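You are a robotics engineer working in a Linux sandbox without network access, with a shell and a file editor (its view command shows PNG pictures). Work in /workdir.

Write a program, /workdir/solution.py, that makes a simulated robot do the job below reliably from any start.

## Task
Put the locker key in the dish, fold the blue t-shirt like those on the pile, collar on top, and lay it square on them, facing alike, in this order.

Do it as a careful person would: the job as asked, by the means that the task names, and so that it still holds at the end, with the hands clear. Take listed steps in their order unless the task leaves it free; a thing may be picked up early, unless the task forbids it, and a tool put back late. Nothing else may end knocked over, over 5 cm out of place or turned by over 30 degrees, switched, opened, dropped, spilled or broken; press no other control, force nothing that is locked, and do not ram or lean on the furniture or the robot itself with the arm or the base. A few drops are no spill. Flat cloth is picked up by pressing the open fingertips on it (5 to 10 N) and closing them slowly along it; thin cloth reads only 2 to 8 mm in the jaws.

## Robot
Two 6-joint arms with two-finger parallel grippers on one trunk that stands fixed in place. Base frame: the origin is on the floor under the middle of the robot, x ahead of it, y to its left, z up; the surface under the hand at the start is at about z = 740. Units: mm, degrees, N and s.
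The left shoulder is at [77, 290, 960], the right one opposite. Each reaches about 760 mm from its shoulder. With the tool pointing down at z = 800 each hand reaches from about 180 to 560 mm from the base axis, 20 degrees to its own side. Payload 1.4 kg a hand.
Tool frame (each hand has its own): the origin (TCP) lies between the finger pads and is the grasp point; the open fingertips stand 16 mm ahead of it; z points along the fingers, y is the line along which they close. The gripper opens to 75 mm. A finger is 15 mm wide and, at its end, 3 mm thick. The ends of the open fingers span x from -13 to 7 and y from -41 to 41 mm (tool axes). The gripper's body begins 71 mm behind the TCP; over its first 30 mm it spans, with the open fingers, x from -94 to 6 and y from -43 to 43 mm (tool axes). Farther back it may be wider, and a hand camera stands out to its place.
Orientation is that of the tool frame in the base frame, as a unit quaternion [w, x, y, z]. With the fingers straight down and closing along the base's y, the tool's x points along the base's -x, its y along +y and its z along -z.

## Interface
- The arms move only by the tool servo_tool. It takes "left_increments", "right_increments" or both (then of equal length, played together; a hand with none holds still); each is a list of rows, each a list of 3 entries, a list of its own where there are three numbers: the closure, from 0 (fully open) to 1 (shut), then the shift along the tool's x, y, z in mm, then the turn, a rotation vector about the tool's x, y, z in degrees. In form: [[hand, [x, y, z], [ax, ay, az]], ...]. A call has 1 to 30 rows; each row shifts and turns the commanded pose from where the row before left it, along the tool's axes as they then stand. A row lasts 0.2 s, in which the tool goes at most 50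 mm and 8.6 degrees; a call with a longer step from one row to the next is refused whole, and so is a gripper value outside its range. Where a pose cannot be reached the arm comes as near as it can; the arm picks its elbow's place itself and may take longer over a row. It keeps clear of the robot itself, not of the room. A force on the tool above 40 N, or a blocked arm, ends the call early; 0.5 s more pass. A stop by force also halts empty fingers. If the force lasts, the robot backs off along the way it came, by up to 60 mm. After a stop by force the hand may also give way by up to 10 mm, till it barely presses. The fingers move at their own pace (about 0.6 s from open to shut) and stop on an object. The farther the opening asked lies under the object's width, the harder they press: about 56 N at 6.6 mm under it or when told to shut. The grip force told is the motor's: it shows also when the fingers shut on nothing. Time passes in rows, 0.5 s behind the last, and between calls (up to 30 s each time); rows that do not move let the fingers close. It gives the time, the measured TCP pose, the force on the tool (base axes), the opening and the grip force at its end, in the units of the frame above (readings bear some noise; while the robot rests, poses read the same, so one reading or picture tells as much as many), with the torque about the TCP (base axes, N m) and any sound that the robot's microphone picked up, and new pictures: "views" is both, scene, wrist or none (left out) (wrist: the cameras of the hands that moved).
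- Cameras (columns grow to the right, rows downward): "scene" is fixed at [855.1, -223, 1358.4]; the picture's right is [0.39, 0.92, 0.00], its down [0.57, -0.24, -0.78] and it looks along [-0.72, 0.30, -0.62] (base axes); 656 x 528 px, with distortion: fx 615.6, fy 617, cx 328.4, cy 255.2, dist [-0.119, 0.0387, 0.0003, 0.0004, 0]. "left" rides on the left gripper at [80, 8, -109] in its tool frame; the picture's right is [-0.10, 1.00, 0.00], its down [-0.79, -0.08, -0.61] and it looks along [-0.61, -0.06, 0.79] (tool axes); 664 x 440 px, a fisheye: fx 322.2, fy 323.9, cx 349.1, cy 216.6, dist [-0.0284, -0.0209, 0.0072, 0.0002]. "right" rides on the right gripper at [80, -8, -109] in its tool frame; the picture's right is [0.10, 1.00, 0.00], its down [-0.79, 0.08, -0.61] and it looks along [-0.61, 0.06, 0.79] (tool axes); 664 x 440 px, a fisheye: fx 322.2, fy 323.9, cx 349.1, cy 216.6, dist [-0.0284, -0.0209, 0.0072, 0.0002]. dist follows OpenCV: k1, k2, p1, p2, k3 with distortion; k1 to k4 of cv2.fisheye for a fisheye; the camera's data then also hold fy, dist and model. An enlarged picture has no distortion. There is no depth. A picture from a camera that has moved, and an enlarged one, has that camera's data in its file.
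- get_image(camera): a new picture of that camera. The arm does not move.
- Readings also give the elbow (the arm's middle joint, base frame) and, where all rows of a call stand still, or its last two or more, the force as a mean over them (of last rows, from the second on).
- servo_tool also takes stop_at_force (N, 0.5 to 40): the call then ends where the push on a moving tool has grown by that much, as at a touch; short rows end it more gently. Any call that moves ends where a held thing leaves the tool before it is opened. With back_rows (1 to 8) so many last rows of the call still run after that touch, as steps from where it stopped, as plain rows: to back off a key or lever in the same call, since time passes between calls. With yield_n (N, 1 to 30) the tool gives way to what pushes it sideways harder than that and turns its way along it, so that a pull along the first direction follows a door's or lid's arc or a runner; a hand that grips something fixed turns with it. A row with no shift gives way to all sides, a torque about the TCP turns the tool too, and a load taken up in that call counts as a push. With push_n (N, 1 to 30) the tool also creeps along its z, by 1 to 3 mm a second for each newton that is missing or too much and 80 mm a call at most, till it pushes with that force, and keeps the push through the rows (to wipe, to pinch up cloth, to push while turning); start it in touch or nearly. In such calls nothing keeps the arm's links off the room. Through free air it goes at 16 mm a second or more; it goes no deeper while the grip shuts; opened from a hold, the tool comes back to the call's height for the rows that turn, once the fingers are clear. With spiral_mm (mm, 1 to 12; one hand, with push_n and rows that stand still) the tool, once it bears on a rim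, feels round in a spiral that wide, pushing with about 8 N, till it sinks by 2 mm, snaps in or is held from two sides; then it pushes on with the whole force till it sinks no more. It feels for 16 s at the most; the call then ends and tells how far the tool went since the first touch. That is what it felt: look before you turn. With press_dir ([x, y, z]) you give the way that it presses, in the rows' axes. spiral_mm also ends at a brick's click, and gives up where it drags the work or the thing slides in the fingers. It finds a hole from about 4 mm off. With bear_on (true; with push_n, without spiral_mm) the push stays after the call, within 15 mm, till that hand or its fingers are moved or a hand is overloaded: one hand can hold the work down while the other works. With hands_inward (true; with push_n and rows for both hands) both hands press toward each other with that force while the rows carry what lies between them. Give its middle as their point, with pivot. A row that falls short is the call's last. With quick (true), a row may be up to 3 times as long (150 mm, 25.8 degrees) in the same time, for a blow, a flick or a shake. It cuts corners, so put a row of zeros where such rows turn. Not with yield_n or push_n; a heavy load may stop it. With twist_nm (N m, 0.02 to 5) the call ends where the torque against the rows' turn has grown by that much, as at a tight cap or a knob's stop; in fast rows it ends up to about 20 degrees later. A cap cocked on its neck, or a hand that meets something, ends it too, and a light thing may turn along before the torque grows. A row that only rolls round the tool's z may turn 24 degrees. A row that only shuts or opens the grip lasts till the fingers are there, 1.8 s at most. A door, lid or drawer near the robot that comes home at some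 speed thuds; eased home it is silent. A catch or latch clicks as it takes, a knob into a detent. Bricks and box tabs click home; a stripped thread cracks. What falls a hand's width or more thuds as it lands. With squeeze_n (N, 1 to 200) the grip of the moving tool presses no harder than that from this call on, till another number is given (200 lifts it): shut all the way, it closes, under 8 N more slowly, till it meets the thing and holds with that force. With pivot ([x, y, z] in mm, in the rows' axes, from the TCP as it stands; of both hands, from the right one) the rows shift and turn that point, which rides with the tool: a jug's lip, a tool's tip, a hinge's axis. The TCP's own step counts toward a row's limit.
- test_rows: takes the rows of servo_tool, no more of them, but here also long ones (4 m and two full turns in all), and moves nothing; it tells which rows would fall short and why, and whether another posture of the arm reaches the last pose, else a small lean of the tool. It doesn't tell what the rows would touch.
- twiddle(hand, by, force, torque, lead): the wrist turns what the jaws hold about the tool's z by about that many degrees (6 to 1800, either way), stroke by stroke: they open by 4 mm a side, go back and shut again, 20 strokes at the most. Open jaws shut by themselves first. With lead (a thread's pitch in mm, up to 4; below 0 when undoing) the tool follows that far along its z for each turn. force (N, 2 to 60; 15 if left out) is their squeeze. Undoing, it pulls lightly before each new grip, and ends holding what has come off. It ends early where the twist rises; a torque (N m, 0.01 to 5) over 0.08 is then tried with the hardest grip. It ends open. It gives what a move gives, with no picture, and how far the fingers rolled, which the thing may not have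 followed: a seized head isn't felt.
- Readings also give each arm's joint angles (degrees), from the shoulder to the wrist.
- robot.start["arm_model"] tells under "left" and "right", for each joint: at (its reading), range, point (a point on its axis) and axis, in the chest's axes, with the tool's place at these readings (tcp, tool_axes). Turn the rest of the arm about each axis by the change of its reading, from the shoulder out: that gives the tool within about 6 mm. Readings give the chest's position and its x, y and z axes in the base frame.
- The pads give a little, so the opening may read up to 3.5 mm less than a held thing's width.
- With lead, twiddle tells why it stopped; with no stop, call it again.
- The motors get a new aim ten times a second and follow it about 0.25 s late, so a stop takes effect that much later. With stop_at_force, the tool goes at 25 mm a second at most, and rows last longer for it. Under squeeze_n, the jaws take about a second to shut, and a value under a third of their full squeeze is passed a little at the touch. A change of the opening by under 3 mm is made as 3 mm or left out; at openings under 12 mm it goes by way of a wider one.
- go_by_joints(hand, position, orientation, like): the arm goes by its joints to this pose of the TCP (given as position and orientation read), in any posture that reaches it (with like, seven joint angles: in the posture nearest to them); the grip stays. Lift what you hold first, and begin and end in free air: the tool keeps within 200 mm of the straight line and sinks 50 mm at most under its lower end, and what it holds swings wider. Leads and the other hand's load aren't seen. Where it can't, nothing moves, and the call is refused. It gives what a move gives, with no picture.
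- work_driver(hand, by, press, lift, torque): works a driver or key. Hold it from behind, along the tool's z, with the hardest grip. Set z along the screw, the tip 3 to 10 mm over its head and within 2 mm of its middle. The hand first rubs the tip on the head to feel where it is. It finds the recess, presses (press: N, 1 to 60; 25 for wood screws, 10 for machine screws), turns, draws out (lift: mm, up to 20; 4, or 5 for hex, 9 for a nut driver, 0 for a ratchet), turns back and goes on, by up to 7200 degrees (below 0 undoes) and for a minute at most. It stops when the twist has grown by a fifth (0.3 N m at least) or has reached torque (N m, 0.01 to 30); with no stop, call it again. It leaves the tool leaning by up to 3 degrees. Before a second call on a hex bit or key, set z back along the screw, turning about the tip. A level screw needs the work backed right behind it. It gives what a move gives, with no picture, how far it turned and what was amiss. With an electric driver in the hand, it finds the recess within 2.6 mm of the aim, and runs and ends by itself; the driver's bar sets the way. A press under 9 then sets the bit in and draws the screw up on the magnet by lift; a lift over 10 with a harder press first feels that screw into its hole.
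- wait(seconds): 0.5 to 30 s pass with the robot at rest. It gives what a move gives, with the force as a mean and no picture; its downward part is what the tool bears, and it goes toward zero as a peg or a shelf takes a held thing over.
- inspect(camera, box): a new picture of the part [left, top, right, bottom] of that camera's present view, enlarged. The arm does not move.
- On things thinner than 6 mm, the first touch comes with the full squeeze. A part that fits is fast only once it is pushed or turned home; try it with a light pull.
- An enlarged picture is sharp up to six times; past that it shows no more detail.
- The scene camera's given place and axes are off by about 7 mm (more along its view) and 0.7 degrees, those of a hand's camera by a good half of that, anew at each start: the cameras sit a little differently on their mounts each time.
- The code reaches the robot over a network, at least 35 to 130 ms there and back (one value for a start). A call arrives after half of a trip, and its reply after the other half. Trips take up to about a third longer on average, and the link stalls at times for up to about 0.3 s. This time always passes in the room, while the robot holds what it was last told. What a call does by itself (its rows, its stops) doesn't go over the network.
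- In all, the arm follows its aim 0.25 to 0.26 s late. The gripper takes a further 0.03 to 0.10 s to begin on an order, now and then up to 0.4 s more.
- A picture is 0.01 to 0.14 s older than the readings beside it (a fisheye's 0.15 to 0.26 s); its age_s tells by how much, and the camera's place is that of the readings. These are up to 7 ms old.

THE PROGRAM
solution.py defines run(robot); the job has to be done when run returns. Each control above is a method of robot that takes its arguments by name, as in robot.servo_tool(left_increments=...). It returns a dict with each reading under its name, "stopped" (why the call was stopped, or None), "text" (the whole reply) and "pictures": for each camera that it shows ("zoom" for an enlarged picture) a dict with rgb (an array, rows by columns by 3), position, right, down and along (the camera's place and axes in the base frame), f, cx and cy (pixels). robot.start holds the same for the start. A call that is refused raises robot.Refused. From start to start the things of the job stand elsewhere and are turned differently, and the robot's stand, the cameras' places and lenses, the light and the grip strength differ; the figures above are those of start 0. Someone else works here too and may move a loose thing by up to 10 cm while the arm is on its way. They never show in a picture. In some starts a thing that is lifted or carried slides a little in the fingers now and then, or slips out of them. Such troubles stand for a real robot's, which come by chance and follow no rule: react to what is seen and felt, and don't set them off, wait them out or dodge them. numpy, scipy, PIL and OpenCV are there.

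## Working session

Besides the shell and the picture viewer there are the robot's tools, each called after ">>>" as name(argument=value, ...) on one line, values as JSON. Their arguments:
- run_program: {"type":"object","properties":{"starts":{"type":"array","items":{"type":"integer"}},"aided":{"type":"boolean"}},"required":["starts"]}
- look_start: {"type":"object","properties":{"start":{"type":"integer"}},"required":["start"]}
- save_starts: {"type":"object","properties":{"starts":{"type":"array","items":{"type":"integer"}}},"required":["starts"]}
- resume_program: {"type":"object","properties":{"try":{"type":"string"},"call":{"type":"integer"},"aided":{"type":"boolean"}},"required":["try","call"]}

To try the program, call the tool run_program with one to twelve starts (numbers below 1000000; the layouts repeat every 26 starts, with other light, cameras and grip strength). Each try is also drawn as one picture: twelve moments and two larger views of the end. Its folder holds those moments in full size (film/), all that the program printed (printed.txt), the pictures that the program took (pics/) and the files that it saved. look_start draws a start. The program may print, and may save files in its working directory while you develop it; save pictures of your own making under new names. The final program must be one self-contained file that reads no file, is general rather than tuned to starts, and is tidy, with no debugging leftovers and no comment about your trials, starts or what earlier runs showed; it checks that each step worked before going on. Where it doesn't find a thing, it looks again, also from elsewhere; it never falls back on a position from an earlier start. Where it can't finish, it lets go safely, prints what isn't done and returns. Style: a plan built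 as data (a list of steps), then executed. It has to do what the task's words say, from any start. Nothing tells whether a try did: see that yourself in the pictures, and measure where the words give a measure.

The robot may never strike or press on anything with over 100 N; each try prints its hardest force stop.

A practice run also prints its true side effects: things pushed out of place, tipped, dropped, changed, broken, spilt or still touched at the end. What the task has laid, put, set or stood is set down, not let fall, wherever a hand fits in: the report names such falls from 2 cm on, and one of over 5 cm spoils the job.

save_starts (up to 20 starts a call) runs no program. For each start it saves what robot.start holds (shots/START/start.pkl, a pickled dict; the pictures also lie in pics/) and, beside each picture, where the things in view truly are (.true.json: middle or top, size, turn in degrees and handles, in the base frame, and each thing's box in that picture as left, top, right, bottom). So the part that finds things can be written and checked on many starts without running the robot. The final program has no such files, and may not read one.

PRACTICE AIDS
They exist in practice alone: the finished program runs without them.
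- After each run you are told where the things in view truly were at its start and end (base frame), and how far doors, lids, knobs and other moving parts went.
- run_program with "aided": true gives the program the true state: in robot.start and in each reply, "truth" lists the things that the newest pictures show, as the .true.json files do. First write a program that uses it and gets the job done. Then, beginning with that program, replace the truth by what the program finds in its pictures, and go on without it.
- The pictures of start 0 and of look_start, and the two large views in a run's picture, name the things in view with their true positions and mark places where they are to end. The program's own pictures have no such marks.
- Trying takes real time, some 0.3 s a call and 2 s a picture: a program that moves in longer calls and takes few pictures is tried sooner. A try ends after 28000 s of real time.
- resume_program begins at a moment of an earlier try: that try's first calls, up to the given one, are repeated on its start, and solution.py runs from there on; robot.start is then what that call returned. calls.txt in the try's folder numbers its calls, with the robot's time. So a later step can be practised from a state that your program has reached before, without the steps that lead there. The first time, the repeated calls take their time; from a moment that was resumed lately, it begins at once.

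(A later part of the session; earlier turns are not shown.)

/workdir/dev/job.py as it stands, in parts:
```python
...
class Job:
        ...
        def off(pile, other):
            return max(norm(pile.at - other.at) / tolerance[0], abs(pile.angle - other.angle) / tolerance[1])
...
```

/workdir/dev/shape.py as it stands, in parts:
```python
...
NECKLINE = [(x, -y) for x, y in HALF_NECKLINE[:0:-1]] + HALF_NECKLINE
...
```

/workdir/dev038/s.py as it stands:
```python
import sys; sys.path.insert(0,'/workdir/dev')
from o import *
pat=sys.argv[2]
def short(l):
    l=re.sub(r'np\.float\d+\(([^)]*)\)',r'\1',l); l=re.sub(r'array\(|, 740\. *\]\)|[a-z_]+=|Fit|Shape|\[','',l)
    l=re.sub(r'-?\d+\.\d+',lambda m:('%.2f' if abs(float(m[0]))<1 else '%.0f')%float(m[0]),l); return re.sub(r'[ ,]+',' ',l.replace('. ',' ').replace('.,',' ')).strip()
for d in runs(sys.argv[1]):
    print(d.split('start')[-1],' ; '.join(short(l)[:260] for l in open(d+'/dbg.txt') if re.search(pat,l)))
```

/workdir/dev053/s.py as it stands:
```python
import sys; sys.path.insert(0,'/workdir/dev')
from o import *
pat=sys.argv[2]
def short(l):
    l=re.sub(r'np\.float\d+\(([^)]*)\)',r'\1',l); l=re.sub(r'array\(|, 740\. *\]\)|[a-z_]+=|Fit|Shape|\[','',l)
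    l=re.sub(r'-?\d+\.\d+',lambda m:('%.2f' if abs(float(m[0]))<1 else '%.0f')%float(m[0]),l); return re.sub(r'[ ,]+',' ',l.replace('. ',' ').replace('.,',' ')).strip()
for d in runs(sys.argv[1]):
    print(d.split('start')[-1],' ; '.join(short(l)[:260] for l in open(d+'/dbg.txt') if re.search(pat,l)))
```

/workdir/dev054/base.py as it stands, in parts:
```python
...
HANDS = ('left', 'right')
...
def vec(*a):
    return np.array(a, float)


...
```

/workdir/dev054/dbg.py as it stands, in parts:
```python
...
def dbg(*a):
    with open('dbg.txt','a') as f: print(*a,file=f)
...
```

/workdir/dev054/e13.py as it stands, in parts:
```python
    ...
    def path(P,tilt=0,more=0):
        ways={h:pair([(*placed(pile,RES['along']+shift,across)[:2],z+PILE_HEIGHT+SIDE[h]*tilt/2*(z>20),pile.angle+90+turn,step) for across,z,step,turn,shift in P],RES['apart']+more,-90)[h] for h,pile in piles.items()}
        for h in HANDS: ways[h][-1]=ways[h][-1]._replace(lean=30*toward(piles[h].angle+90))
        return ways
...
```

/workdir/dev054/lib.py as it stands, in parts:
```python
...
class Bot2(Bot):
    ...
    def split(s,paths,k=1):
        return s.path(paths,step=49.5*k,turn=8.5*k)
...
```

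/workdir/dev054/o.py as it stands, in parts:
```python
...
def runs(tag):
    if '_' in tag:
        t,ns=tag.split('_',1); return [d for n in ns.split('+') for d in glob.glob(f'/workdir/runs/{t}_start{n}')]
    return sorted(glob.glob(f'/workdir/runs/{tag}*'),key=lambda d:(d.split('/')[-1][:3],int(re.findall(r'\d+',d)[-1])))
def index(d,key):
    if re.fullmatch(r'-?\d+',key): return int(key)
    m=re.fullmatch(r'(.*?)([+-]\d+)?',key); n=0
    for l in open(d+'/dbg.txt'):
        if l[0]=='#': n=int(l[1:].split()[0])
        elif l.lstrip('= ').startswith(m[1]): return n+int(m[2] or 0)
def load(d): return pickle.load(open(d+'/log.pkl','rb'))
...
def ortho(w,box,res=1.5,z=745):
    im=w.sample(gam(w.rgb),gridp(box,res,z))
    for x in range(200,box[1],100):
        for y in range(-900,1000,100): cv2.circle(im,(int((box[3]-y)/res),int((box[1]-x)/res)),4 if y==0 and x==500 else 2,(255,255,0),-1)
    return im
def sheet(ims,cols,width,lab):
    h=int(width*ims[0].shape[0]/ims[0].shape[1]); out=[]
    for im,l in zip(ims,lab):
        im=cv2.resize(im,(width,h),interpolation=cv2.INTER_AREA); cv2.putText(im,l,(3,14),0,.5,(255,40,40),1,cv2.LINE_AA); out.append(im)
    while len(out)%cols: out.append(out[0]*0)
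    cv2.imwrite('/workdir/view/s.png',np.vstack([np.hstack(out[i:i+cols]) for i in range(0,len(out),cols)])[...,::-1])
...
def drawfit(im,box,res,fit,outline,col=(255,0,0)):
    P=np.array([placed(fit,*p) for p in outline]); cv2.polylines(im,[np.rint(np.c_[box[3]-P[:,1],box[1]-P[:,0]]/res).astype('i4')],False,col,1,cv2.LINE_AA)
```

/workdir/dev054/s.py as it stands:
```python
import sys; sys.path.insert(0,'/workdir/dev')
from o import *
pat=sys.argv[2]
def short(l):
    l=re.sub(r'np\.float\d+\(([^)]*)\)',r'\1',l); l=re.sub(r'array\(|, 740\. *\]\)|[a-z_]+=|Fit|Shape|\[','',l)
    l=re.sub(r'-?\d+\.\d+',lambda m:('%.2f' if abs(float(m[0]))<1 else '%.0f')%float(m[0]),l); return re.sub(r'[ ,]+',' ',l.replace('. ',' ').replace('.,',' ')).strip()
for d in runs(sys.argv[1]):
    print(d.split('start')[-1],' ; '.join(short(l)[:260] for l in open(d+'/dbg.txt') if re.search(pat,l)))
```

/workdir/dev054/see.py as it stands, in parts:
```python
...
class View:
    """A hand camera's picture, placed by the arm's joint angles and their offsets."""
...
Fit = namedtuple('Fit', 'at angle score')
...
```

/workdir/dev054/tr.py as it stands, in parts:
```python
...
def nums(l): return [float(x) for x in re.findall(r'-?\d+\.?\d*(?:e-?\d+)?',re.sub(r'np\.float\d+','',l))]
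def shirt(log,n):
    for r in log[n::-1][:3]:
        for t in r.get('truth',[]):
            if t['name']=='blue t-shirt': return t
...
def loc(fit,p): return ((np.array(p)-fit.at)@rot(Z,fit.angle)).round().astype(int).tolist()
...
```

View /workdir/view/s.png

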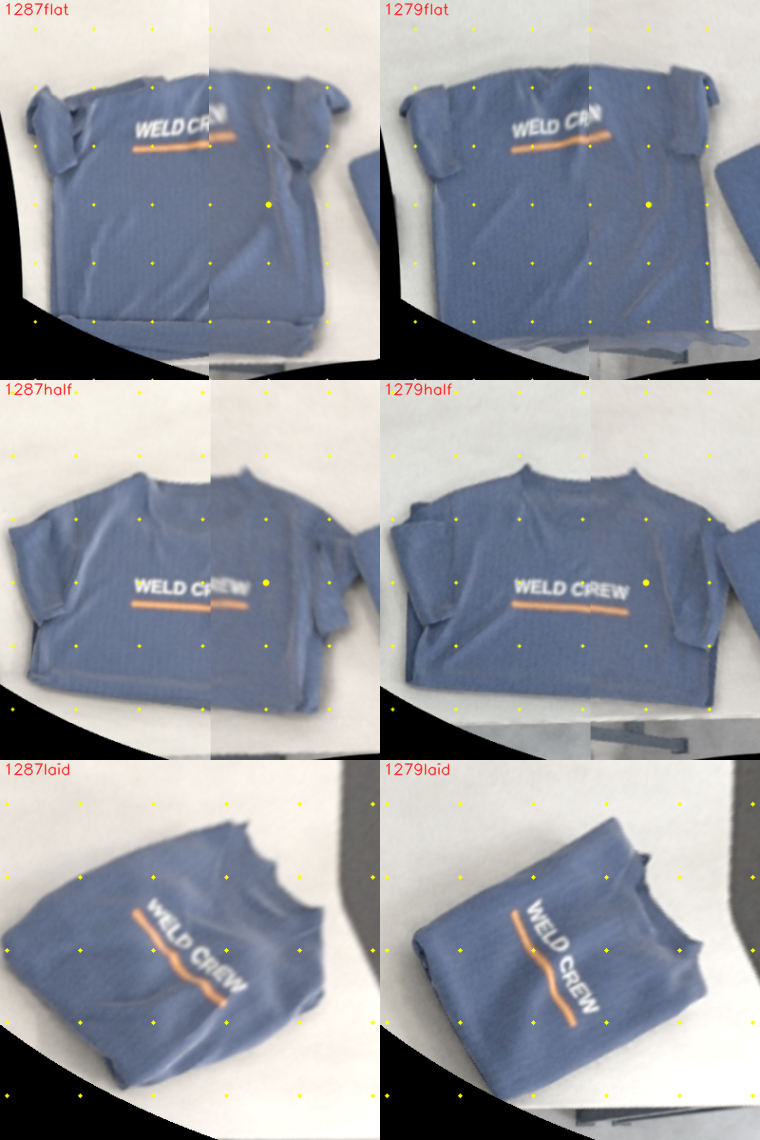

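View /workdir/runs/056_start1287/film.png

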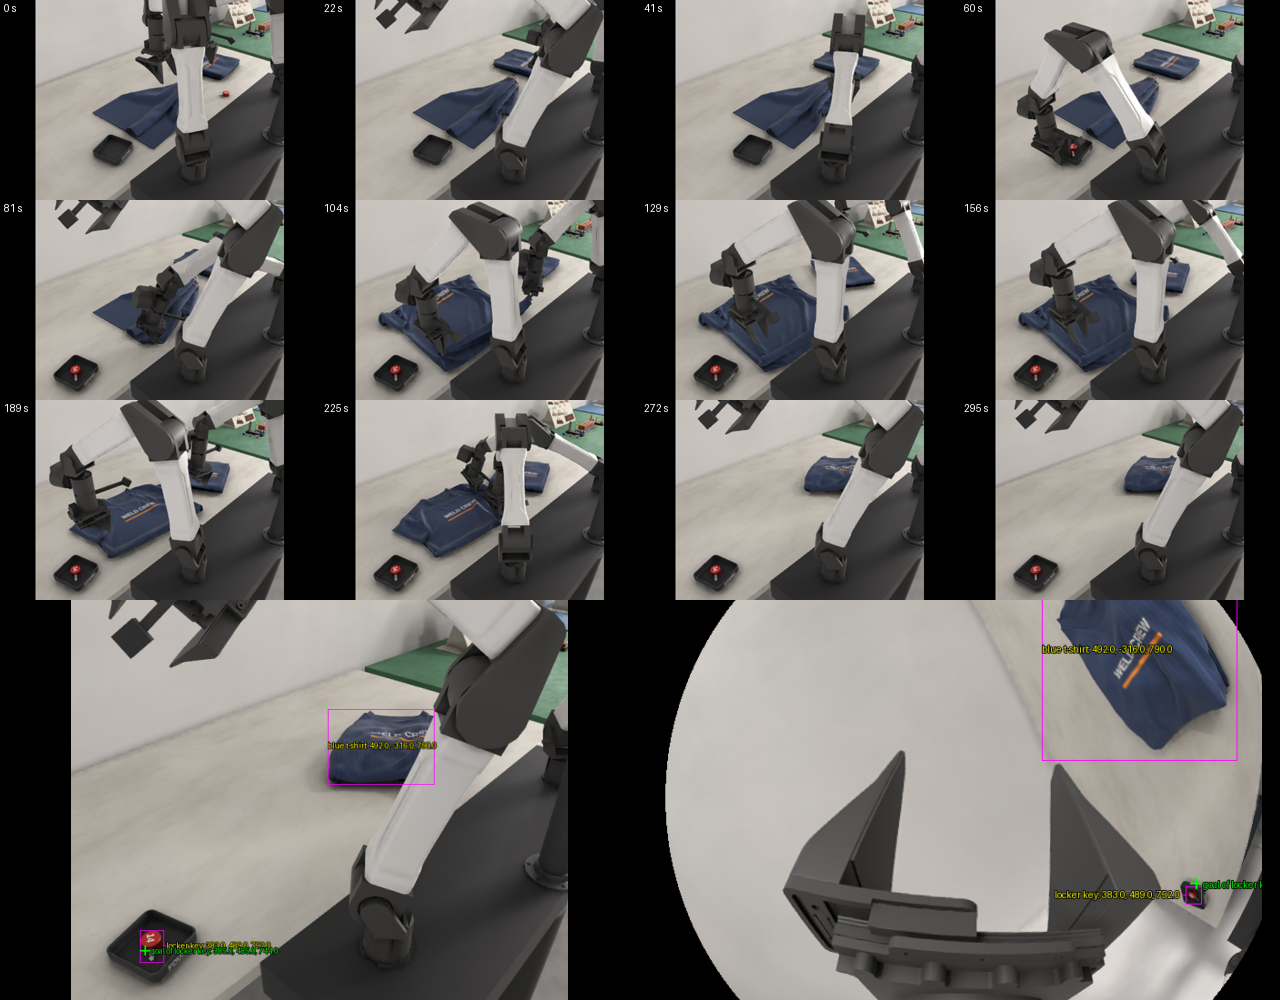

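```bash
cd /workdir; cat dev/o.py; cat dev/see.py; cat dev/shape.py
```

```text
import sys,glob,re
for f in ('base','see','cal','shape','push','dbg'): exec(open(f'/workdir/dev/{f}.py').read())
def runs(tag):
    if '_' in tag:
        t,ns=tag.split('_',1); return [d for n in ns.split('+') for d in glob.glob(f'/workdir/runs/{t}_start{n}')]
    return sorted(glob.glob(f'/workdir/runs/{tag}*'),key=lambda d:(d.split('/')[-1][:3],int(re.findall(r'\d+',d)[-1])))
def index(d,key):
    if re.fullmatch(r'-?\d+',key): return int(key)
    m=re.fullmatch(r'(.*?)([+-]\d+)?',key); n=0
    for l in open(d+'/dbg.txt'):
        if l[0]=='#': n=int(l[1:].split()[0])
        elif l.lstrip('= ').startswith(m[1]): return n+int(m[2] or 0)
def load(d): return pickle.load(open(d+'/log.pkl','rb'))
def gam(im):
    return (255*np.clip(im/np.percentile(im.mean(2),92)*1.0,0,1)**0.65).astype('u1')
def gridp(box,res,z=745):
    XX,YY=np.meshgrid(np.arange(box[1],box[0],-res),np.arange(box[3],box[2],-res),indexing='ij'); return np.dstack([XX,YY,np.full_like(XX,z,float)])
def ortho(w,box,res=1.5,z=745):
    im=w.sample(gam(w.rgb),gridp(box,res,z))
    for x in range(200,box[1],100):
        for y in range(-900,1000,100): cv2.circle(im,(int((box[3]-y)/res),int((box[1]-x)/res)),4 if y==0 and x==500 else 2,(255,255,0),-1)
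    return im
def sheet(ims,cols,width,lab):
    h=int(width*ims[0].shape[0]/ims[0].shape[1]); out=[]
    for im,l in zip(ims,lab):
        im=cv2.resize(im,(width,h),interpolation=cv2.INTER_AREA); cv2.putText(im,l,(3,14),0,.5,(255,40,40),1,cv2.LINE_AA); out.append(im)
    while len(out)%cols: out.append(out[0]*0)
    cv2.imwrite('/workdir/view/s.png',np.vstack([np.hstack(out[i:i+cols]) for i in range(0,len(out),cols)])[...,::-1])
if __name__=='__main__':
    # o.py tag cols width box idx:cam[:r] ...
    ims=[];lab=[];box=eval(sys.argv[4])
    for tag in sys.argv[1].split(','):
      for d in runs(tag):
        try: log=load(d)
        except Exception as e: print(d,e); continue
        for spec in sys.argv[5:]:
            s=spec.split(':'); cam={'l':'left','r':'right','s':'scene'}[s[1]]
            try: r=log[index(d,s[0])]; c=r['pictures'][cam]
            except Exception: print('missing',d,spec); continue
            off=log[-1].get('offsets',{}).get(cam,np.zeros(6))
            ims.append(gam(c['rgb']) if len(s)>2 or cam=='scene' else ortho(View(r,cam,off),box)); lab.append(d.split('start')[-1]+' '+spec)
    sheet(ims,int(sys.argv[2]),int(sys.argv[3]),lab)
def drawfit(im,box,res,fit,outline,col=(255,0,0)):
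    P=np.array([placed(fit,*p) for p in outline]); cv2.polylines(im,[np.rint(np.c_[box[3]-P[:,1],box[1]-P[:,0]]/res).astype('i4')],False,col,1,cv2.LINE_AA)


# ---------------------------------------------------------------- pictures
FINGERS = np.array([[250, 160], [284, 160], [292, 315], [420, 315], [414, 156], [450, 156],
                    [590, 320], [530, 440], [170, 440], [120, 320]])


class View:
    """A hand camera's picture, placed by the arm's joint angles and their offsets."""

    def __init__(self, reply, hand, offsets=np.zeros(6)):
        self.hand, self.camera = hand, reply['pictures'][hand]
        c = self.camera
        self.rgb, self.read_at = c['rgb'], np.array(c['position'], float)
        self.read_axes = np.c_[c['right'], c['down'], c['along']]
        self.lens = np.array([[c['f'], 0, c['cx']], [0, c['fy'], c['cy']], [0, 0, 1.]]), np.array(c['dist'], float)
        self.jacobian = jacobian(hand, joints(reply, hand), self.read_at)
        self.free = np.ones(self.rgb.shape[:2], 'u1')
        cv2.fillPoly(self.free, [FINGERS], 0)
        shut = int(1.15 * (75 - reply[hand + '_finger_gap']))
        if shut > 3:
            cv2.rectangle(self.free, (250, 156), (292 + shut, 440), 0, -1)
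            cv2.rectangle(self.free, (414 - shut, 156), (450, 440), 0, -1)
        self.place(offsets)

    def place(self, offsets):
        d = self.jacobian @ np.radians(offsets)
        self.at, self.axes = self.read_at + 1000 * d[:3], Rot.from_rotvec(d[3:]).as_matrix() @ self.read_axes

    def pixels(self, points):
        (K, k), d = self.lens, (points - self.at) @ self.axes
        r = np.hypot(d[..., 0], d[..., 1]) + 1e-9
        a = np.arctan2(r, d[..., 2])
        s = a * np.polyval(np.r_[k[::-1], 1], a * a) / r
        return np.where(a < 1.05, K[0, 0] * d[..., 0] * s + K[0, 2], -9).astype('f4'), \
            (K[1, 1] * d[..., 1] * s + K[1, 2]).astype('f4')

    def rays(self, pixels):
        n = cv2.fisheye.undistortPoints(np.asarray(pixels, float).reshape(-1, 1, 2), *self.lens)[:, 0]
        n = np.c_[n, np.ones(len(n))]
        return n / np.linalg.norm(n, axis=1, keepdims=True)

    def ground(self, pixels, z=TABLE):
        d = self.rays(pixels) @ self.axes.T
        return self.at + d * ((z - self.at[2]) / d[:, 2])[:, None]

    def sample(self, image, points):
        return cv2.remap(image, *self.pixels(points), cv2.INTER_LINEAR)

    @functools.cache
    def colours(self):
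        """The picture's colours as fractions of the table's."""
        rgb = cv2.GaussianBlur(self.rgb, (0, 0), .8).astype('f4') + 2
        grey = rgb.mean(2)
        return rgb / np.median(rgb[(grey > .85 * np.percentile(grey[self.free > 0], 93)) & (self.free > 0)], 0)

    def cloth(self):
        c = self.colours()
        return (c[..., 2] > 1.25 * c[..., 0]) & (c.mean(2) < .7) | self.stripe()

    def stripe(self):
        r, g, b = np.moveaxis(self.colours(), 2, 0)
        return (r - b > .14) & (r > 1.2 * b) & (g - b > .2 * (r - b))

    def dark(self):
        c = self.colours()
        return (c[..., 2] < 1.25 * c[..., 0]) & (c.max(2) < .45)


def grid(box, pitch, z):
    """Points at height z over (x0, x1, y0, y1), laid out as a picture with the far left corner first."""
    x, y = np.meshgrid(np.arange(box[1], box[0], -pitch), np.arange(box[3], box[2], -pitch), indexing='ij')
    return np.dstack([x, y, np.full(x.shape, z)])


def blobs(mask):
    """The connected parts of a mask, the largest first."""
    n, labels, stats, _ = cv2.connectedComponentsWithStats(mask.astype('u1'))
    return [labels == k + 1 for k in np.argsort(-stats[1:, cv2.CC_STAT_AREA])[:8]]


def knob_pixel(view):
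    """Where the key's red knob is in the picture, or None."""
    c = view.colours()
    red = (c[..., 0] > 1.9 * c[..., 1]) & (c[..., 0] > 1.9 * c[..., 2]) & (c[..., 1] < 1.35 * c[..., 2]) \
        & (c[..., 0] > .2) & (view.free > 0)
    for blob in blobs(cv2.morphologyEx(red.astype('u1'), cv2.MORPH_CLOSE, np.ones((5, 5)))):
        hull = cv2.convexHull(cv2.findNonZero(blob.astype('u1')))
        m = cv2.moments(hull)
        if m['m00'] < 40 or not view.free[cv2.dilate(blob.astype('u1'), np.ones((5, 5))) > 0].all():
            continue
        pixel = vec(m['m10'], m['m01']) / m['m00']
        width = 2 * np.sqrt(m['m00'] / np.pi) * norm(view.ground(pixel, TABLE + 12)[0] - view.at) / view.lens[0][0, 0]
        if 22 < width < 46:
            return pixel


Fit = namedtuple('Fit', 'at angle score')


class Map:
    """A top view of one kind of thing, by the nearest camera: 1 where it is, -1 where it is not, 0 where none sees."""
    BOX, PITCH = (120, 980, -860, 780), 2.

    def __init__(self, views, kind=View.cloth, height=3., solid=False):
        points = grid(self.BOX, self.PITCH, TABLE + height)
        self.points, self.value = points, np.zeros(points.shape[:2], 'f4')
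        nearest = np.full(self.value.shape, np.inf)
        for w in views:
            distance = np.linalg.norm(points - w.at, axis=2)
            seen = (w.sample(w.free.astype('f4'), points) > .99) & (distance < nearest)
            mask = kind(w).astype('f4')
            value = w.sample(mask, points)
            if solid:       # the sides of a block show beside its top; its foot tells them apart
                value = np.minimum(value, w.sample(mask, points - height * Z))
            self.value[seen], nearest[seen] = 2 * value[seen] - 1, distance[seen]

    def cell(self, p):
        return np.stack([self.BOX[3] - p[..., 1], self.BOX[1] - p[..., 0]], -1) / self.PITCH

    def inside(self, polygon):
        return cv2.fillPoly(np.zeros(self.value.shape, 'u1'), [np.rint(self.cell(polygon)).astype('i4')], 1) > 0

    def extent(self, start, angle, limit, width=16.):
        """How far the thing reaches from a point along a heading."""
        steps = np.arange(0, limit, 1.)
        points = start + steps[:, None, None] * toward(angle) + span(0, width / 2)[:, None] * toward(angle + 90)
        value = cv2.remap(self.value, *np.moveaxis(self.cell(points), 2, 0).astype('f4'), cv2.INTER_LINEAR).mean(1)
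        return steps[np.argmax(np.cumsum(np.where(value > 0, .5, 1) * value))]

    def fit(self, outline, near, radius, angles, band=9):
        """Where, and how turned, a piece of outline (the thing on its left) fits best; the score is 1 at most."""
        line = np.vstack([np.linspace(a, b, int(norm(np.subtract(b, a))) + 1) for a, b in zip(outline, outline[1:])])
        inward = np.gradient(line, axis=0) @ [[0, 1], [-1, 0]]
        inward /= np.linalg.norm(inward, axis=1, keepdims=True) + 1e-9
        depth = np.arange(-band + .5, band)
        probes = np.pad((line + depth[:, None, None] * inward).reshape(-1, 2), ((0, 0), (0, 1)))
        weight = np.repeat(np.sign(depth), len(line)) / len(probes)
        k, r = int(np.linalg.norm(probes, axis=1).max() / self.PITCH) + 2, int(radius / self.PITCH)
        u, v = np.rint(self.cell(near)).astype(int)
        patch = cv2.warpAffine(self.value, vec([1, 0, k + r - u], [0, 1, k + r - v]), (2 * (k + r) + 1,) * 2)
        best = Fit(level(near), 0., -1.)
        for angle in angles:
            kernel = np.zeros((2 * k + 1,) * 2, 'f4')
            np.add.at(kernel, tuple(np.rint(k - (probes @ rot(Z, angle).T)[:, :2] / self.PITCH).astype(int).T), weight)
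            _, score, _, (du, dv) = cv2.minMaxLoc(cv2.matchTemplate(patch, kernel, cv2.TM_CCORR))
            if score > best.score:
                best = Fit(vec(self.BOX[1] - (v + dv - r) * self.PITCH, self.BOX[3] - (u + du - r) * self.PITCH, TABLE),
                           float(angle), score)
        return best


def placed(fit, x, y):
    """The point (x, y) of a fitted thing, on the table."""
    return fit.at + x * toward(fit.angle) + y * toward(fit.angle + 90)


def rectangle(length, width):
    return [(length / 2 * i, width / 2 * j) for i, j in ((1, 1), (-1, 1), (-1, -1), (1, -1), (1, 1))]


def span(middle, half, step=2.):
    return middle + np.arange(-half, half + .01, step)


# ---------------------------------------------------------------- outlines (x toward the collar, y to the left)
NEAR_HEM_CORNER = [(0, 80), (0, 0), (80, 0)]
FAR_HEM_CORNER = [(45, 0), (0, 0), (0, -140)]
HALF_NECKLINE = [(0, 0), (2, 45), (8, 60), (18, 69), (8, 78), (0, 100)]
NECKLINE = [(x, -y) for x, y in HALF_NECKLINE[:0:-1]] + HALF_NECKLINE
LENGTH, WIDTH = 352., 272.              # of a folded shirt
HALF_BODY = 245.                        # of the shirt laid flat
STRIPE_TO_MIDDLE, STRIPE_TO_NECK, STRIPE_TO_WAIST, STRIPE_TO_HEM = 47., 198., 139., 440.
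REAR_INSET, FORE_INSET = 139., 135.     # from the shirt's middle line to where it is held for a side fold
DISH = rectangle(110, 110)


def table_edge(views):
    """The x of the table's near edge."""
    points = grid((140, 420, -300, 300), 2., TABLE)
    rises = []
    for w in views:
        shade = np.where(w.sample(w.free, points) > 0, w.sample(w.colours().min(2), points), np.nan)
        rises.append(np.clip(shade[:-4] - shade[4:], -.15, .15))
    return points[2 + np.argmax(np.nansum(np.hstack(rises), 1)), 0, 0]


def find_dish(views):
    return Map(views, View.dark, 14.).fit(DISH, vec(440, 350, 0), 290, span(0, 45, 6))


def free_spot(views, front):
    """A bare place on the table that both hands reach."""
    cloth = Map(views)
    room = cv2.distanceTransform((cloth.value < 0).astype('u1'), cv2.DIST_L2, 3) * cloth.PITCH
    free = cloth.points[(room > 52) & (cloth.points[..., 0] > front + 42) & (cloth.points[..., 1] < 100)]
    if not len(free):
        raise Trouble('there is no bare place to pass the key')
    return level(free[np.argmin(np.linalg.norm(free - vec(60, 300, TABLE), axis=1))])


def find_key(views):
    """The middle of the key's knob, from one picture or more, or None."""
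    seen = [(w, p) for w, p in ((w, knob_pixel(w)) for w in views) if p is not None]
    if not seen:
        return None
    guesses = [np.array([w.ground(p, TABLE + h)[0] for w, p in seen]) for h in np.arange(12, 80, 2.)]
    return min(guesses, key=lambda g: g.std(0).sum() + .08 * g[0, 2]).mean(0)


def blade_heading(view, knob):
    """The way that the key's blade points: the darkest grey spoke round the knob."""
    angles = np.arange(0, 360, 5.)
    ring = np.array([[knob - 6 * Z + r * toward(a) for r in range(26, 38, 2)] for a in angles])
    shade = np.where(view.sample(view.cloth().astype('u1') | ~view.free & 1, ring) > 0, 1,
                     view.sample(view.colours().max(2), ring)).mean(1)
    return angles[np.argmax(np.minimum(np.roll(shade, 4), np.roll(shade, -4)) - shade)]


def find_stripe(views, near, angle, height=4., shortest=140.):
    """The middle of the stripe on a shirt's chest and the way to the collar; None unless all of it shows."""
    top = Map(views, View.stripe, height)
    mask = (top.value > 0) & (np.linalg.norm(top.points - level(near), axis=2) < 260)
    parts = blobs(cv2.dilate(mask.astype('u1'), np.ones((15, 15))))
    points = top.points[parts[0] & mask] if parts else []
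    if len(points) < 60:
        return None
    along = np.linalg.svd(points - points.mean(0), full_matrices=False)[2][0]
    ends = np.percentile((points - points.mean(0)) @ along, [1, 99])
    if np.ptp(ends) < shortest:
        return None
    return Fit(level(points.mean(0) + ends.mean() * along), angle + wrap(heading(along) + 90 - angle, 180), np.ptp(ends))


def borders(views, pile, height):
    """How far the cloth at a pile reaches from its middle: to the back, the right, the front and the left."""
    top = Map(views, height=height, solid=True)
    mask = (top.value > 0) & (np.linalg.norm(top.points - pile.at, axis=2) < LENGTH)
    parts = blobs(cv2.morphologyEx(mask.astype('u1'), cv2.MORPH_OPEN, np.ones((3, 3))))
    if not parts:
        raise Trouble('the pile is not in sight')
    points = ((top.points[parts[0]] - pile.at) @ rot(Z, pile.angle))[:, :2]
    return np.r_[-points.min(0), points.max(0)]
```

```bash
cd /workdir; cat dev/tr.py; cat dev/cal.py; cat dev/push.py; sed -n '/def see_pile/,/def slide_pile/p' dev/job.py
```

```text
import sys; sys.path.insert(0,'/workdir/dev')
from o import *
def nums(l): return [float(x) for x in re.findall(r'-?\d+\.?\d*(?:e-?\d+)?',re.sub(r'np\.float\d+','',l))]
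def shirt(log,n):
    for r in log[n::-1][:3]:
        for t in r.get('truth',[]):
            if t['name']=='blue t-shirt': return t
def upper(log,n):
    for r in log[n::-1]:
        for t in r.get('truth',[]):
            if t['name'].startswith('folded') and t['centre'][2]>760:
                f=Fit(level(t['centre']),wrap(t['yaw']+90+30,180)-30,1); return f._replace(at=placed(f,*SHIFT))
SHIFT=(0,0)
def loc(fit,p): return ((np.array(p)-fit.at)@rot(Z,fit.angle)).round().astype(int).tolist()
def j(x): return str(x).replace(' ','').replace('],[',' ').replace('[','').replace(']','')
if __name__=='__main__':
  for d in runs(sys.argv[1]):
    log=load(d); pile=None; name=d.split('start')[-1]
    for l in open(d+'/dbg.txt'):
        if l[0]=='#': n=int(l[1:].split()[0])
        if l.startswith('mark'):
            v=nums(l); m=Fit(vec(v[0],v[1],740),v[3],1); pile=upper(log,n)
            if 'm' in sys.argv[2]: print(name,'mark',loc(pile,m.at)[:2],round(m.angle-pile.angle,1))
        if l.startswith('=='): step=l.split()[1]
        if l.startswith('half ') and 'h' in sys.argv[2]:
            v=nums(l); s=Fit(vec(v[0],v[1],740),v[3],1); t=shirt(log,n)
            print(name,'half hem',j([loc(s,p)[:2] for p in t['own_corners'][:2]]),'neck',j(loc(s,t['neck'])[:2]),'box',j([loc(s,p)[:2] for p in t['corners'][:2]]))
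        if l.startswith('lay') and 'l' in sys.argv[2] or l.startswith('laid') and 'f' in sys.argv[2] and pile:
            t=shirt(log,n)
            if t: print(name,l[:5].strip(),j([loc(pile,p)[:2] for p in t['corners']]),'| neck',j(loc(pile,t['neck'])),'| top',int(t['top_z']-779),'hem',j([loc(pile,p)[0] for p in t['own_corners'][:2]]))
            if l.startswith('laid '): pile=None


# ---------------------------------------------------------------- finding the joints' offsets
OFFSET_SPREAD = vec(.35, .35, .35, 2.5, 2.5, 2.5) # degrees, fixed for a run
JOINT_PLAY = vec(.1, .1, .1, .5, .4, 1.)          # degrees, from picture to picture


def features(view):
    u, v = view.pixels(grid((150, 950, -800, 700), 1.5, TABLE + 15))
    grey = (255 * np.clip(view.colours().mean(2) / 1.15, 0, 1) ** .6).astype('u1')
    usable = cv2.erode(cv2.remap(view.free, u, v, cv2.INTER_NEAREST), np.ones((13, 13)))
    points, marks = cv2.SIFT_create(1200, contrastThreshold=.008).detectAndCompute(
        cv2.remap(grey, u, v, cv2.INTER_LINEAR), usable)
    p = np.array([k.pt for k in points], 'f4').reshape(-1, 2)
    if len(p) < 8:
        return None
    return p, marks, view.rays(np.hstack([cv2.remap(m, p[:, :1], p[:, 1:], cv2.INTER_LINEAR) for m in (u, v)]))


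def matches(views):
    found, pairs = [features(w) for w in views], []
    for a, b in itertools.combinations(range(len(views)), 2):
        if found[a] is None or found[b] is None:
            continue
        (pa, ma, ra), (pb, mb, rb) = found[a], found[b]
        ij = [(m.queryIdx, m.trainIdx) for m, n in cv2.BFMatcher().knnMatch(ma, mb, k=2)
              if m.distance < .8 * n.distance and norm(pa[m.queryIdx] - pb[m.trainIdx]) < 90]
        if len(ij) >= 8:
            i, j = np.array(ij).T
            good = cv2.estimateAffine2D(pa[i], pb[j], ransacReprojThreshold=20.)[1]
            if good is not None and good.sum() >= 6:
                pairs += [(a, b, ra[m], rb[n]) for m, n in np.array(ij)[good[:, 0] > 0][:100]]
    return pairs


def calibrate(views):
    """The joint offsets of both arms with which the pictures agree about the things on the table."""
    pairs = matches(views)
    if len(pairs) < 40:
        raise Trouble('the pictures have too little in common')
    ia, ib, ra, rb = (np.array(c) for c in zip(*pairs))
    band = vec(TABLE - 10, TABLE + 75)

    def errors(x):
        x = x.reshape(-1, 6)
        for w, play in zip(views, x[2:]):
            w.place(x[HANDS.index(w.hand)] * OFFSET_SPREAD + play * JOINT_PLAY)
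        axes, at = np.array([w.axes for w in views]), np.array([w.at for w in views])
        a, b = np.einsum('nij,nj->ni', axes[ia], ra), np.einsum('nij,nj->ni', axes[ib], rb)
        d, ab = at[ib] - at[ia], (a * b).sum(1)
        far, near = ((at[ia, 2, None] - band) / np.maximum(-a[:, 2:], .05)).T
        t = np.clip(((d * a).sum(1) - ab * (d * b).sum(1)) / np.maximum(1 - ab * ab, 1e-6), near, far)
        seen = a * t[:, None] - d
        return 320 * (seen / np.linalg.norm(seen, axis=1, keepdims=True) - b)

    x = np.zeros(6 * (2 + len(views)))
    for soft in (30, 20, 10, 5, 3, 2, 1.5, 1.5):
        e = errors(x)
        weight = 1 / (1 + (e * e).sum(1, keepdims=True) / soft ** 2) / max(1.5, soft / 4)
        J = np.array([((errors(x + 1e-3 * d) - e) * weight).ravel() * 1e3 for d in np.eye(len(x))]).T
        x = x - np.linalg.solve(J.T @ J + np.eye(len(x)), J.T @ (e * weight).ravel() + x)
    errors(x)
    return {h: x[6 * i:6 * i + 6] * OFFSET_SPREAD for i, h in enumerate(HANDS)}


# ---------------------------------------------------------------- sliding the pile (points of the table as complex numbers)
FRICTION_RADIUS = 120.
TOP_LEVER = .5              # pressing on top draws the middle of the friction toward the fingers
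SWERVE = 14.                # mm for each radian by which a pile that turns rolls off the fingertips
STAND_OFF = 40.
PUSH_HEIGHT = 8.            # of the fingertips over the table, so that they meet the lowest shirt
HAND_HULL = np.array([(x, y * (3 + 22 * t), 16 - 87 * t) for t in (0, .3, .5, .75, 1) for x in (7, -13 - 65 * t) for y in (-1, 1)]
                     + [(x, y * 50, -71) for x in (-94, 6) for y in (-1, 1)]
                     + [(x, y * 28, z) for x, z in ((58, -90), (102, -90), (102, -130)) for y in (-1, 1)])
Push = namedtuple('Push', 'point way lever amount')


def flat(p):
    return p[0] + 1j * p[1]


def slid(push):
    """How the pile's middle shifts, in the pile's own axes, and how it turns under (arrays of) pushes."""
    turn = push.amount * push.lever * (np.conj(push.point) * push.way).imag / FRICTION_RADIUS ** 2
    return (1 - push.lever) * push.point * (1 - np.exp(1j * turn)) \
        + push.way * push.amount * np.exp(.5j * turn) * np.sinc(turn / 2 / np.pi), turn


def next_pushes(pile, goal, nearest, leftmost, from_top, in_vain):
    """Worthwhile pushes by the right hand, ranked by how well they and up to two more bring the pile to the goal.

    Where a push was in vain, that spot is left out and the pushes on its side go deeper.
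    """
    a, b = LENGTH / 2, WIDTH / 2
    rim = [(-a + 1j * y, np.exp(1j * slant)) for y in np.linspace(35 - b, b - 35, 5) for slant in (-.35, 0, .35)] \
        + [(x + side * b - 3j, -side) for side in (1j, -1j) for x in np.linspace(48 - a, a - 82, 7)]
    spots = [(point, way, 1.) for point, way in rim if all(point != push.point for push in in_vain)]
    if from_top:
        spots = [(x, np.exp(1j * np.radians(k)), TOP_LEVER) for x in (50 - a, 0, a - 65) for k in range(0, 360, 15)]
    amounts = np.geomspace(12, 230 if from_top else 130, 10 if from_top else 14)
    pushes = Push(*(np.array(c) for c in zip(*[(*s, d) for s in spots for d in amounts])))
    shift, turn = slid(pushes)
    shift = shift + (not from_top) * 1j * pushes.way * turn * SWERVE
    base, corners = flat((60, -300)), [x * a + 1j * y * b for x in (-1, 1) for y in (-1, 1)]

    def missed_by(at, angle):     # no push on its side brings the pile back from too far ahead
        return np.hypot(abs(at - flat(goal.at)), (130 if from_top else 80) * (angle - np.radians(goal.angle))) \
            + (not from_top) * np.maximum(at.real - goal.at[0], 0)

    def outcome(at, angle, effort):
        at, angle, effort = at[:, None], angle[:, None], effort[:, None]
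        axis, end, end_axis = np.exp(1j * angle), at + np.exp(1j * angle) * shift, np.exp(1j * (angle + turn))
        bad = (end.real < nearest) | (np.max([(end + end_axis * c).imag for c in corners], 0) > leftmost) | (abs(turn) > (.9 if from_top else .6))
        for middle, ax in ((at, axis), (end, end_axis)):    # pushing toward the arm's base, the hand has less reach
            arm = middle + ax * pushes.point - base
            inward = (not from_top) * abs(np.angle(ax * pushes.way / arm, deg=True))
            bad = bad | (abs(arm) > np.minimum(660, 884 - 2.6 * inward)) \
                | ((arm - (not from_top) * STAND_OFF * ax * pushes.way).real < 200)
        miss = missed_by(end, angle + turn)
        return end, angle + turn, effort + 5 + .04 * pushes.amount + .1 * miss + 1e3 * bad, miss

    states, first = (vec(1) * flat(pile.at), np.radians([pile.angle]), vec(0)), None
    best, idle = np.full(len(shift), np.inf), missed_by(*states[:2])[0]
    for _ in range(3):
        *states, miss = outcome(*states)
        cost = states[2] + miss
        first = np.broadcast_to(np.arange(len(shift)) if first is None else first[:, None], cost.shape)
        np.minimum.at(best, first, cost)
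        keep = np.argsort(cost, None)[:900]
        states, first = [s.ravel()[keep] for s in states], first.ravel()[keep]
    ranked = [Push(*(c[k] for c in pushes)) for k in np.argsort(best)[:30] if best[k] < idle + 4]
    return [p._replace(amount=p.amount + 10 * sum(abs(p.way - v.way) < 1 for v in in_vain)) for p in ranked]


def push_path(pile, push, pitch):
    """The places that the fingertips pass, the heading of the push at each, and the pile as it then stands."""
    axis = np.exp(1j * np.radians(pile.angle))
    shift, turn = slid(push)
    rows = int(max(push.amount, abs(shift + (np.exp(1j * turn) - 1) * push.point)) / pitch) + 2
    shift, turn = slid(push._replace(amount=np.linspace(0, push.amount, rows)))
    points = flat(pile.at) + axis * (shift + np.exp(1j * turn) * push.point)
    piles = [pile._replace(at=level(pile.at + vec(s.real, s.imag, 0)), angle=pile.angle + np.degrees(t))
             for s, t in zip(axis * shift, turn)]
    return [vec(p.real, p.imag, TABLE) for p in points], pile.angle + np.degrees(np.angle(push.way) + turn), piles


def room_for_hand(pile, way):
    """How far the hand stays from a shirt that lies on the pile while the fingertips touch the pile."""
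    p, R = tool_pose(way.tip, way.roll, way.lean)
    u, v, h = ((p + HAND_HULL @ R.T - pile.at) @ rot(Z, pile.angle)).T
    aside = np.maximum(abs(u) - LENGTH / 2, abs(v) - WIDTH / 2)
    room = np.maximum(aside - aside[:4].min(), h - 85)[4:] * 30 / h[4:].clip(30, 50)
    return min(room.min(), 2 * (h[4:].min() - 20), 9 * inverse('right', p, R)[1] - 18)


def side_push(pile, push):
    """Way points for a push on the side of the pile, in the hand's roomiest pose, and that room."""
    points, headings, piles = push_path(pile, push, 22)

    def way(k, roll, lean):
        ahead, roll = toward(headings[k]), roll + headings[k] - headings.mean()
        tip = points[k] + (PUSH_HEIGHT + 4) * Z - 6 * ahead
        return Way(tip, roll, 1., reaching('right', tip, roll, lean * ahead, spare=11.))

    def room(pose):
        return min(room_for_hand(piles[k], way(k, *pose)) for k in (0, -1))
    pose = max(itertools.product(span(bearing('right', points[len(points) // 2]), 100, 10), (8, 14, 20)),
               key=lambda pose: min(room(pose), 8) - .3 * pose[1])
    ways = [way(k, *pose) for k in range(len(points))]
    return [ways[0]._replace(tip=ways[0].tip - k * STAND_OFF * toward(headings[0])) for k in (1, .5)] + ways, room(pose)
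    def see_pile(self, near):
        stripe = self.see_stripe(near)
        self.pile = Fit(placed(stripe, *self.label.at[:2]), stripe.angle + self.label.angle, 1.)

    def drag_pile(self, push):
        """Slides the pile by pressing on its top."""
        points, headings, piles = push_path(self.pile, push, 20)
        points, headings = points + [points[-1] + 14 * toward(headings[-1])], np.r_[headings, headings[-1]]
        ways = [Way(p + (PILE_HEIGHT + 2) * Z, bearing('right', p), 1.) for p in points]
        forces = [5.3 * toward(a) - 6 * Z for a in headings]
        self.arms.move(right=[raised(ways[0], 130), raised(ways[0], 45), raised(ways[0], 22, step=15)])
        self.arms.shove('right', [raised(ways[0], k) for k in (14, 7, 0, 0, 0, 0, 0)] + ways + ways[-1:] * 4,
                        [-f * Z for f in (0, 0, 0, 1.5, 3, 4.5, 6)] + forces + forces[-1:] + [-f * Z for f in (4.8, 2.4, 0)])
        self.arms.move(right=raised(ways[-1], 130))
        return push, piles[-1]

    def push_pile(self, pushes):
        """Slides the pile by its side, with the fingertips just over the table, by the first push that has room."""
        arms = self.arms
        for push in pushes:
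            ways, room = side_push(self.pile, push)
            if room > -4 and arms.clear(right=[raised(ways[0], 160), ways[0], ways[-1]]):
                break
        else:
            raise Trouble('the hand cannot get at the pile')
        dbg('push', np.round([push.point.real, push.point.imag, np.degrees(np.angle(push.way)), push.amount]), room, ways[0].roll, ways[0].lean)  # DEV
        _, headings, piles = push_path(self.pile, push, 22)
        table, felt = raised(ways[0], -PUSH_HEIGHT), 4.
        arms.move(right=[raised(table, 170), raised(table, 70), raised(table, 24, step=20)])
        if table.tip[0] > self.front + 20:      # a light touch tells the table's true height
            arms.shove('right', [raised(table, k) for k in (15, 8, 3, 0, 0, 0)], [-f * Z for f in (0, 0, 0, 1.5, 3, 4.5)])
            felt = np.clip(arms.tip('right')[2] - table.tip[2], -7, 9)
            dbg('felt', arms.tip('right') - table.tip)  # DEV
        try:
            arms.creep('right', *(raised(w, felt) for w in ways))
        except Trouble as e:
            dbg('STOP', e)  # DEV
        dbg('pushed')  # DEV
        end = arms.way['right']
        end = end._replace(tip=end.tip - .7 * STAND_OFF * toward(headings[-1]) + 14 * Z, step=20)
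        arms.move(right=[end, raised(end, 170, step=47)])
        return push, piles[-1]

    def slide_pile(self, goal, leftmost, tolerance):
```

```bash
cd /workdir; cat > /tmp/nk.py <<'E'
import sys; sys.path.insert(0,'/workdir/dev')
from tr import *
ims=[];lab=[]
for d in runs(sys.argv[1]):
    log=load(d); off=log[-1]['offsets']; n=index(d,'close'); r=log[n]
    L=[l for l in open(d+'/dbg.txt') if l.startswith('close')][0]; v=nums(L)
    chest=Fit(vec(*v[:3]),v[3],1); neck=Fit(vec(*v[5:8]),v[8],v[9])
    t=shirt(log,n)
    box=(480,780,-130,300)
    im=ortho(View(r,'right',off['right']),box,1.,745)
    drawfit(im,box,1.,neck,NECKLINE)
    p=t['neck']; cv2.circle(im,(int(box[3]-p[1]),int(box[1]-p[0])),4,(0,255,0),1)
    ims.append(im); lab.append('%s %.2f'%(d[-4:],v[9]))
    print(d[-4:],'neck fit - truth',loc(neck,p)[:2],round(v[9],2))
sheet(ims,4,380,lab)
E
python3 /tmp/nk.py 056
```

```text
1277 neck fit - truth [10, 6] 0.67
1278 neck fit - truth [13, -9] 0.73
1279 neck fit - truth [2, -5] 0.64
1280 neck fit - truth [9, 5] 0.69
1281 neck fit - truth [20, 0] 0.67
1282 neck fit - truth [9, 5] 0.62
1283 neck fit - truth [-11, 0] 0.66
1284 neck fit - truth [2, 3] 0.66
1285 neck fit - truth [9, 5] 0.65
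1286 neck fit - truth [15, 5] 0.64
1287 neck fit - truth [10, 2] 0.63
1288 neck fit - truth [13, 9] 0.61
```

View /workdir/view/s.png

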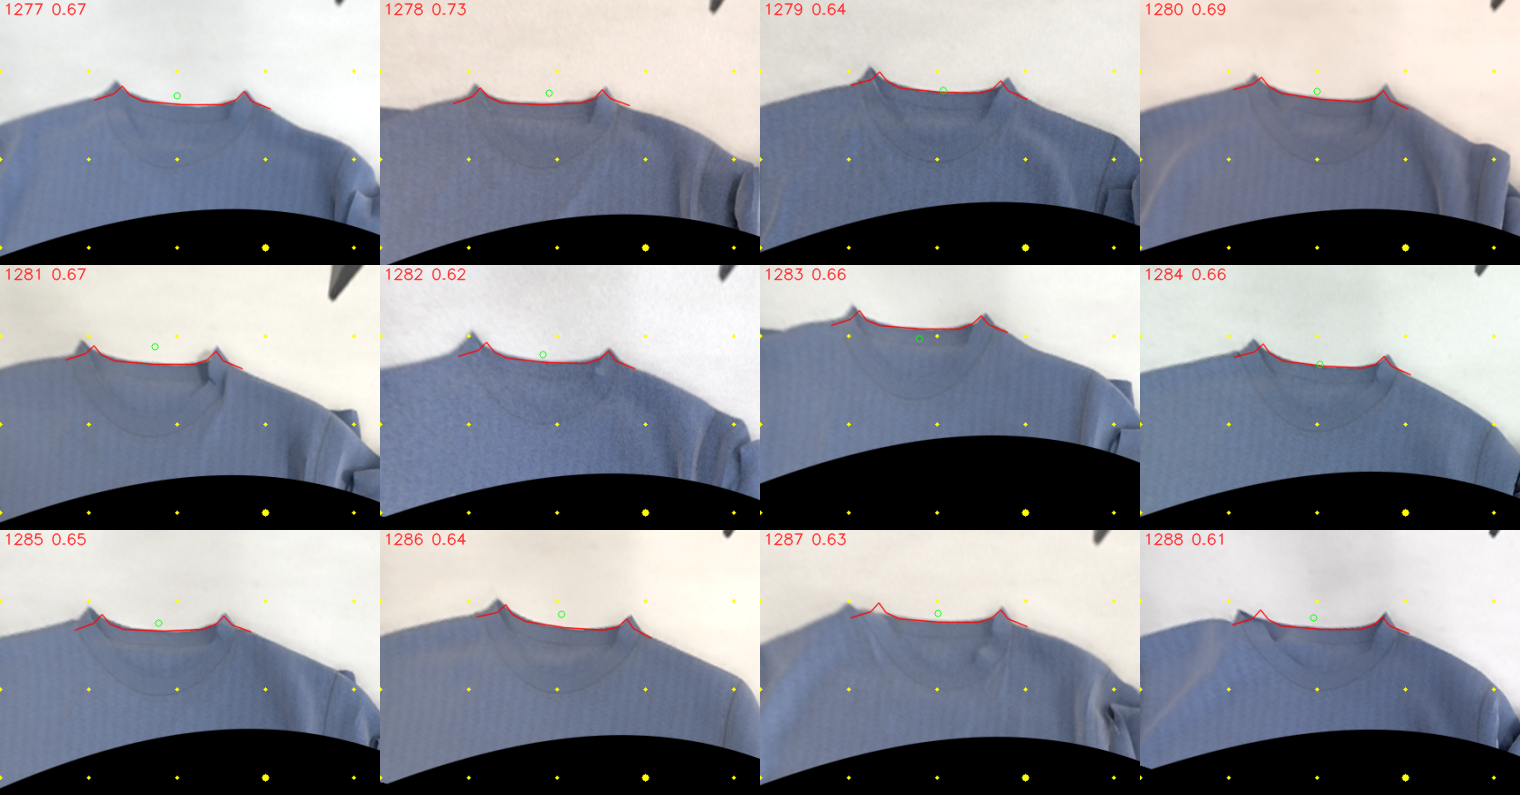

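```bash
cd /workdir; python3 dev/tr.py 056 h; python3 dev/s.py 056 '^slack|^reach|^inward'; python3 - <<'E'
import sys; sys.path.insert(0,'/workdir/dev')
from tr import *
for d in runs('056'):
    L=[l for l in open(d+'/dbg.txt') if l.startswith('flat')][0]; print(d[-4:],np.round(nums(L),1), [l.split()[1] for l in open(d+'/dbg.txt') if l.startswith('survey')])
E
```

```text
1277 half hem 166,245 157,-235 neck 217,-13 box -129,238 -140,-243
1278 half hem 214,213 140,-230 neck 225,-1 box -99,245 -137,-234
1279 half hem 165,249 158,-242 neck 221,-13 box -126,240 -137,-241
1280 half hem 170,232 144,-215 neck 217,2 box -126,245 -139,-232
1281 half hem 196,254 192,-227 neck 227,9 box -118,247 -116,-233
1282 half hem 175,230 92,-182 neck 216,11 box -119,254 -143,-227
1283 half hem 190,230 140,-242 neck 203,4 box -127,247 -148,-232
1284 half hem 153,246 129,-176 neck 206,-7 box -142,239 -135,-242
1285 half hem 160,257 171,-225 neck 209,1 box -128,245 -132,-234
1286 half hem 137,278 172,-203 neck 219,-4 box -137,241 -125,-239
1287 half hem 126,205 61,-247 neck 226,-14 box -118,233 -148,-229
1288 half hem 156,244 138,-205 neck 209,13 box -136,242 -124,-235
1277 slack 23 239 ; reach 136 187 -7 ; inward -9
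1278 slack 14 252 ; reach 142 185 -1 ; inward 16
1279 slack 3 254 ; reach 140 184 -4 ; inward 0.70
1280 slack -14 238 ; reach 140 182 -5 ; inward 9
1281 slack 14 252 ; reach 130 180 -2 ; inward 13
1282 slack 3 243 ; reach 147 188 -5 ; inward 13
1283 slack 30 248 ; reach 132 182 -4 ; inward 8
1284 slack -12 249 ; reach 136 185 -7 ; inward -7
1285 slack 0.97 258 ; reach 138 186 -3 ; inward -0.79
1286 slack -19 236 ; reach 141 184 -6 ; inward -9
1287 slack 23 246 ; reach 163 185 -3 ; inward 16
1288 slack -35 248 ; reach 142 189 -6 ; inward 9
1277 [590.  134.  740.    3.7 176.7 234.  217. ] ['236.0']
1278 [602.7 149.  740.    4.1 171.5 238.  213. ] ['276.0']
1279 [607.  142.4 740.    5.1 178.8 241.  225. ] ['282.0']
1280 [606.6 140.3 740.    4.2 171.4 241.  215. ] ['280.0']
1281 [584.9 132.  740.    3.6 165.9 238.  228. ] ['222.0']
1282 [608.5 147.1 740.    4.  171.  240.  223. ] ['278.0']
1283 [585.7 144.  740.    2.6 172.9 231.  216. ] ['340.0']
1284 [618.4 136.9 740.    4.6 174.9 242.  219. ] ['290.0']
1285 [616.6 133.8 740.    1.7 156.6 242.  215. ] ['232.0']
1286 [610.2 142.1 740.    5.9 168.6 241.  235. ] ['272.0']
1287 [601.7 141.6 740.    2.6 176.4 235.  216. ] ['236.0']
1288 [634.5 150.  740.    5.5 173.8 247.  224. ] ['152.0']
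```

```bash
cd /workdir; cat > /tmp/all3.py <<'E'
import sys; sys.path.insert(0,'/workdir/dev')
from o import *
key=sys.argv[2]; box={'flat':(150,850,-210,490),'half':(220,820,-180,420),'laid ':(240,760,-610,-90)}[key]
ims=[];lab=[]; D=runs(sys.argv[1])
for d in D:
    log=load(d); off=log[-1]['offsets']; r=log[index(d,key)]
    if key=='laid ': im=ortho(View(r,'right',off['right']),box,1.3,800)
    else:
        a,b=[ortho(View(r,h,off[h]),box,1.3,745) for h in HANDS]; k=a.shape[1]//2+25; im=np.hstack([a[:,:k],b[:,k:]])
    ims.append(cv2.resize(im,(400,400),interpolation=cv2.INTER_AREA)); lab.append(d[-4:]+key)
sheet(ims,4,380,lab)
E
python3 /tmp/all3.py 056 flat; cp view/s.png view/a.png; python3 /tmp/all3.py 056 half; cp view/s.png view/b.png; python3 /tmp/all3.py 056 'laid '
```

```text
(no output)
```

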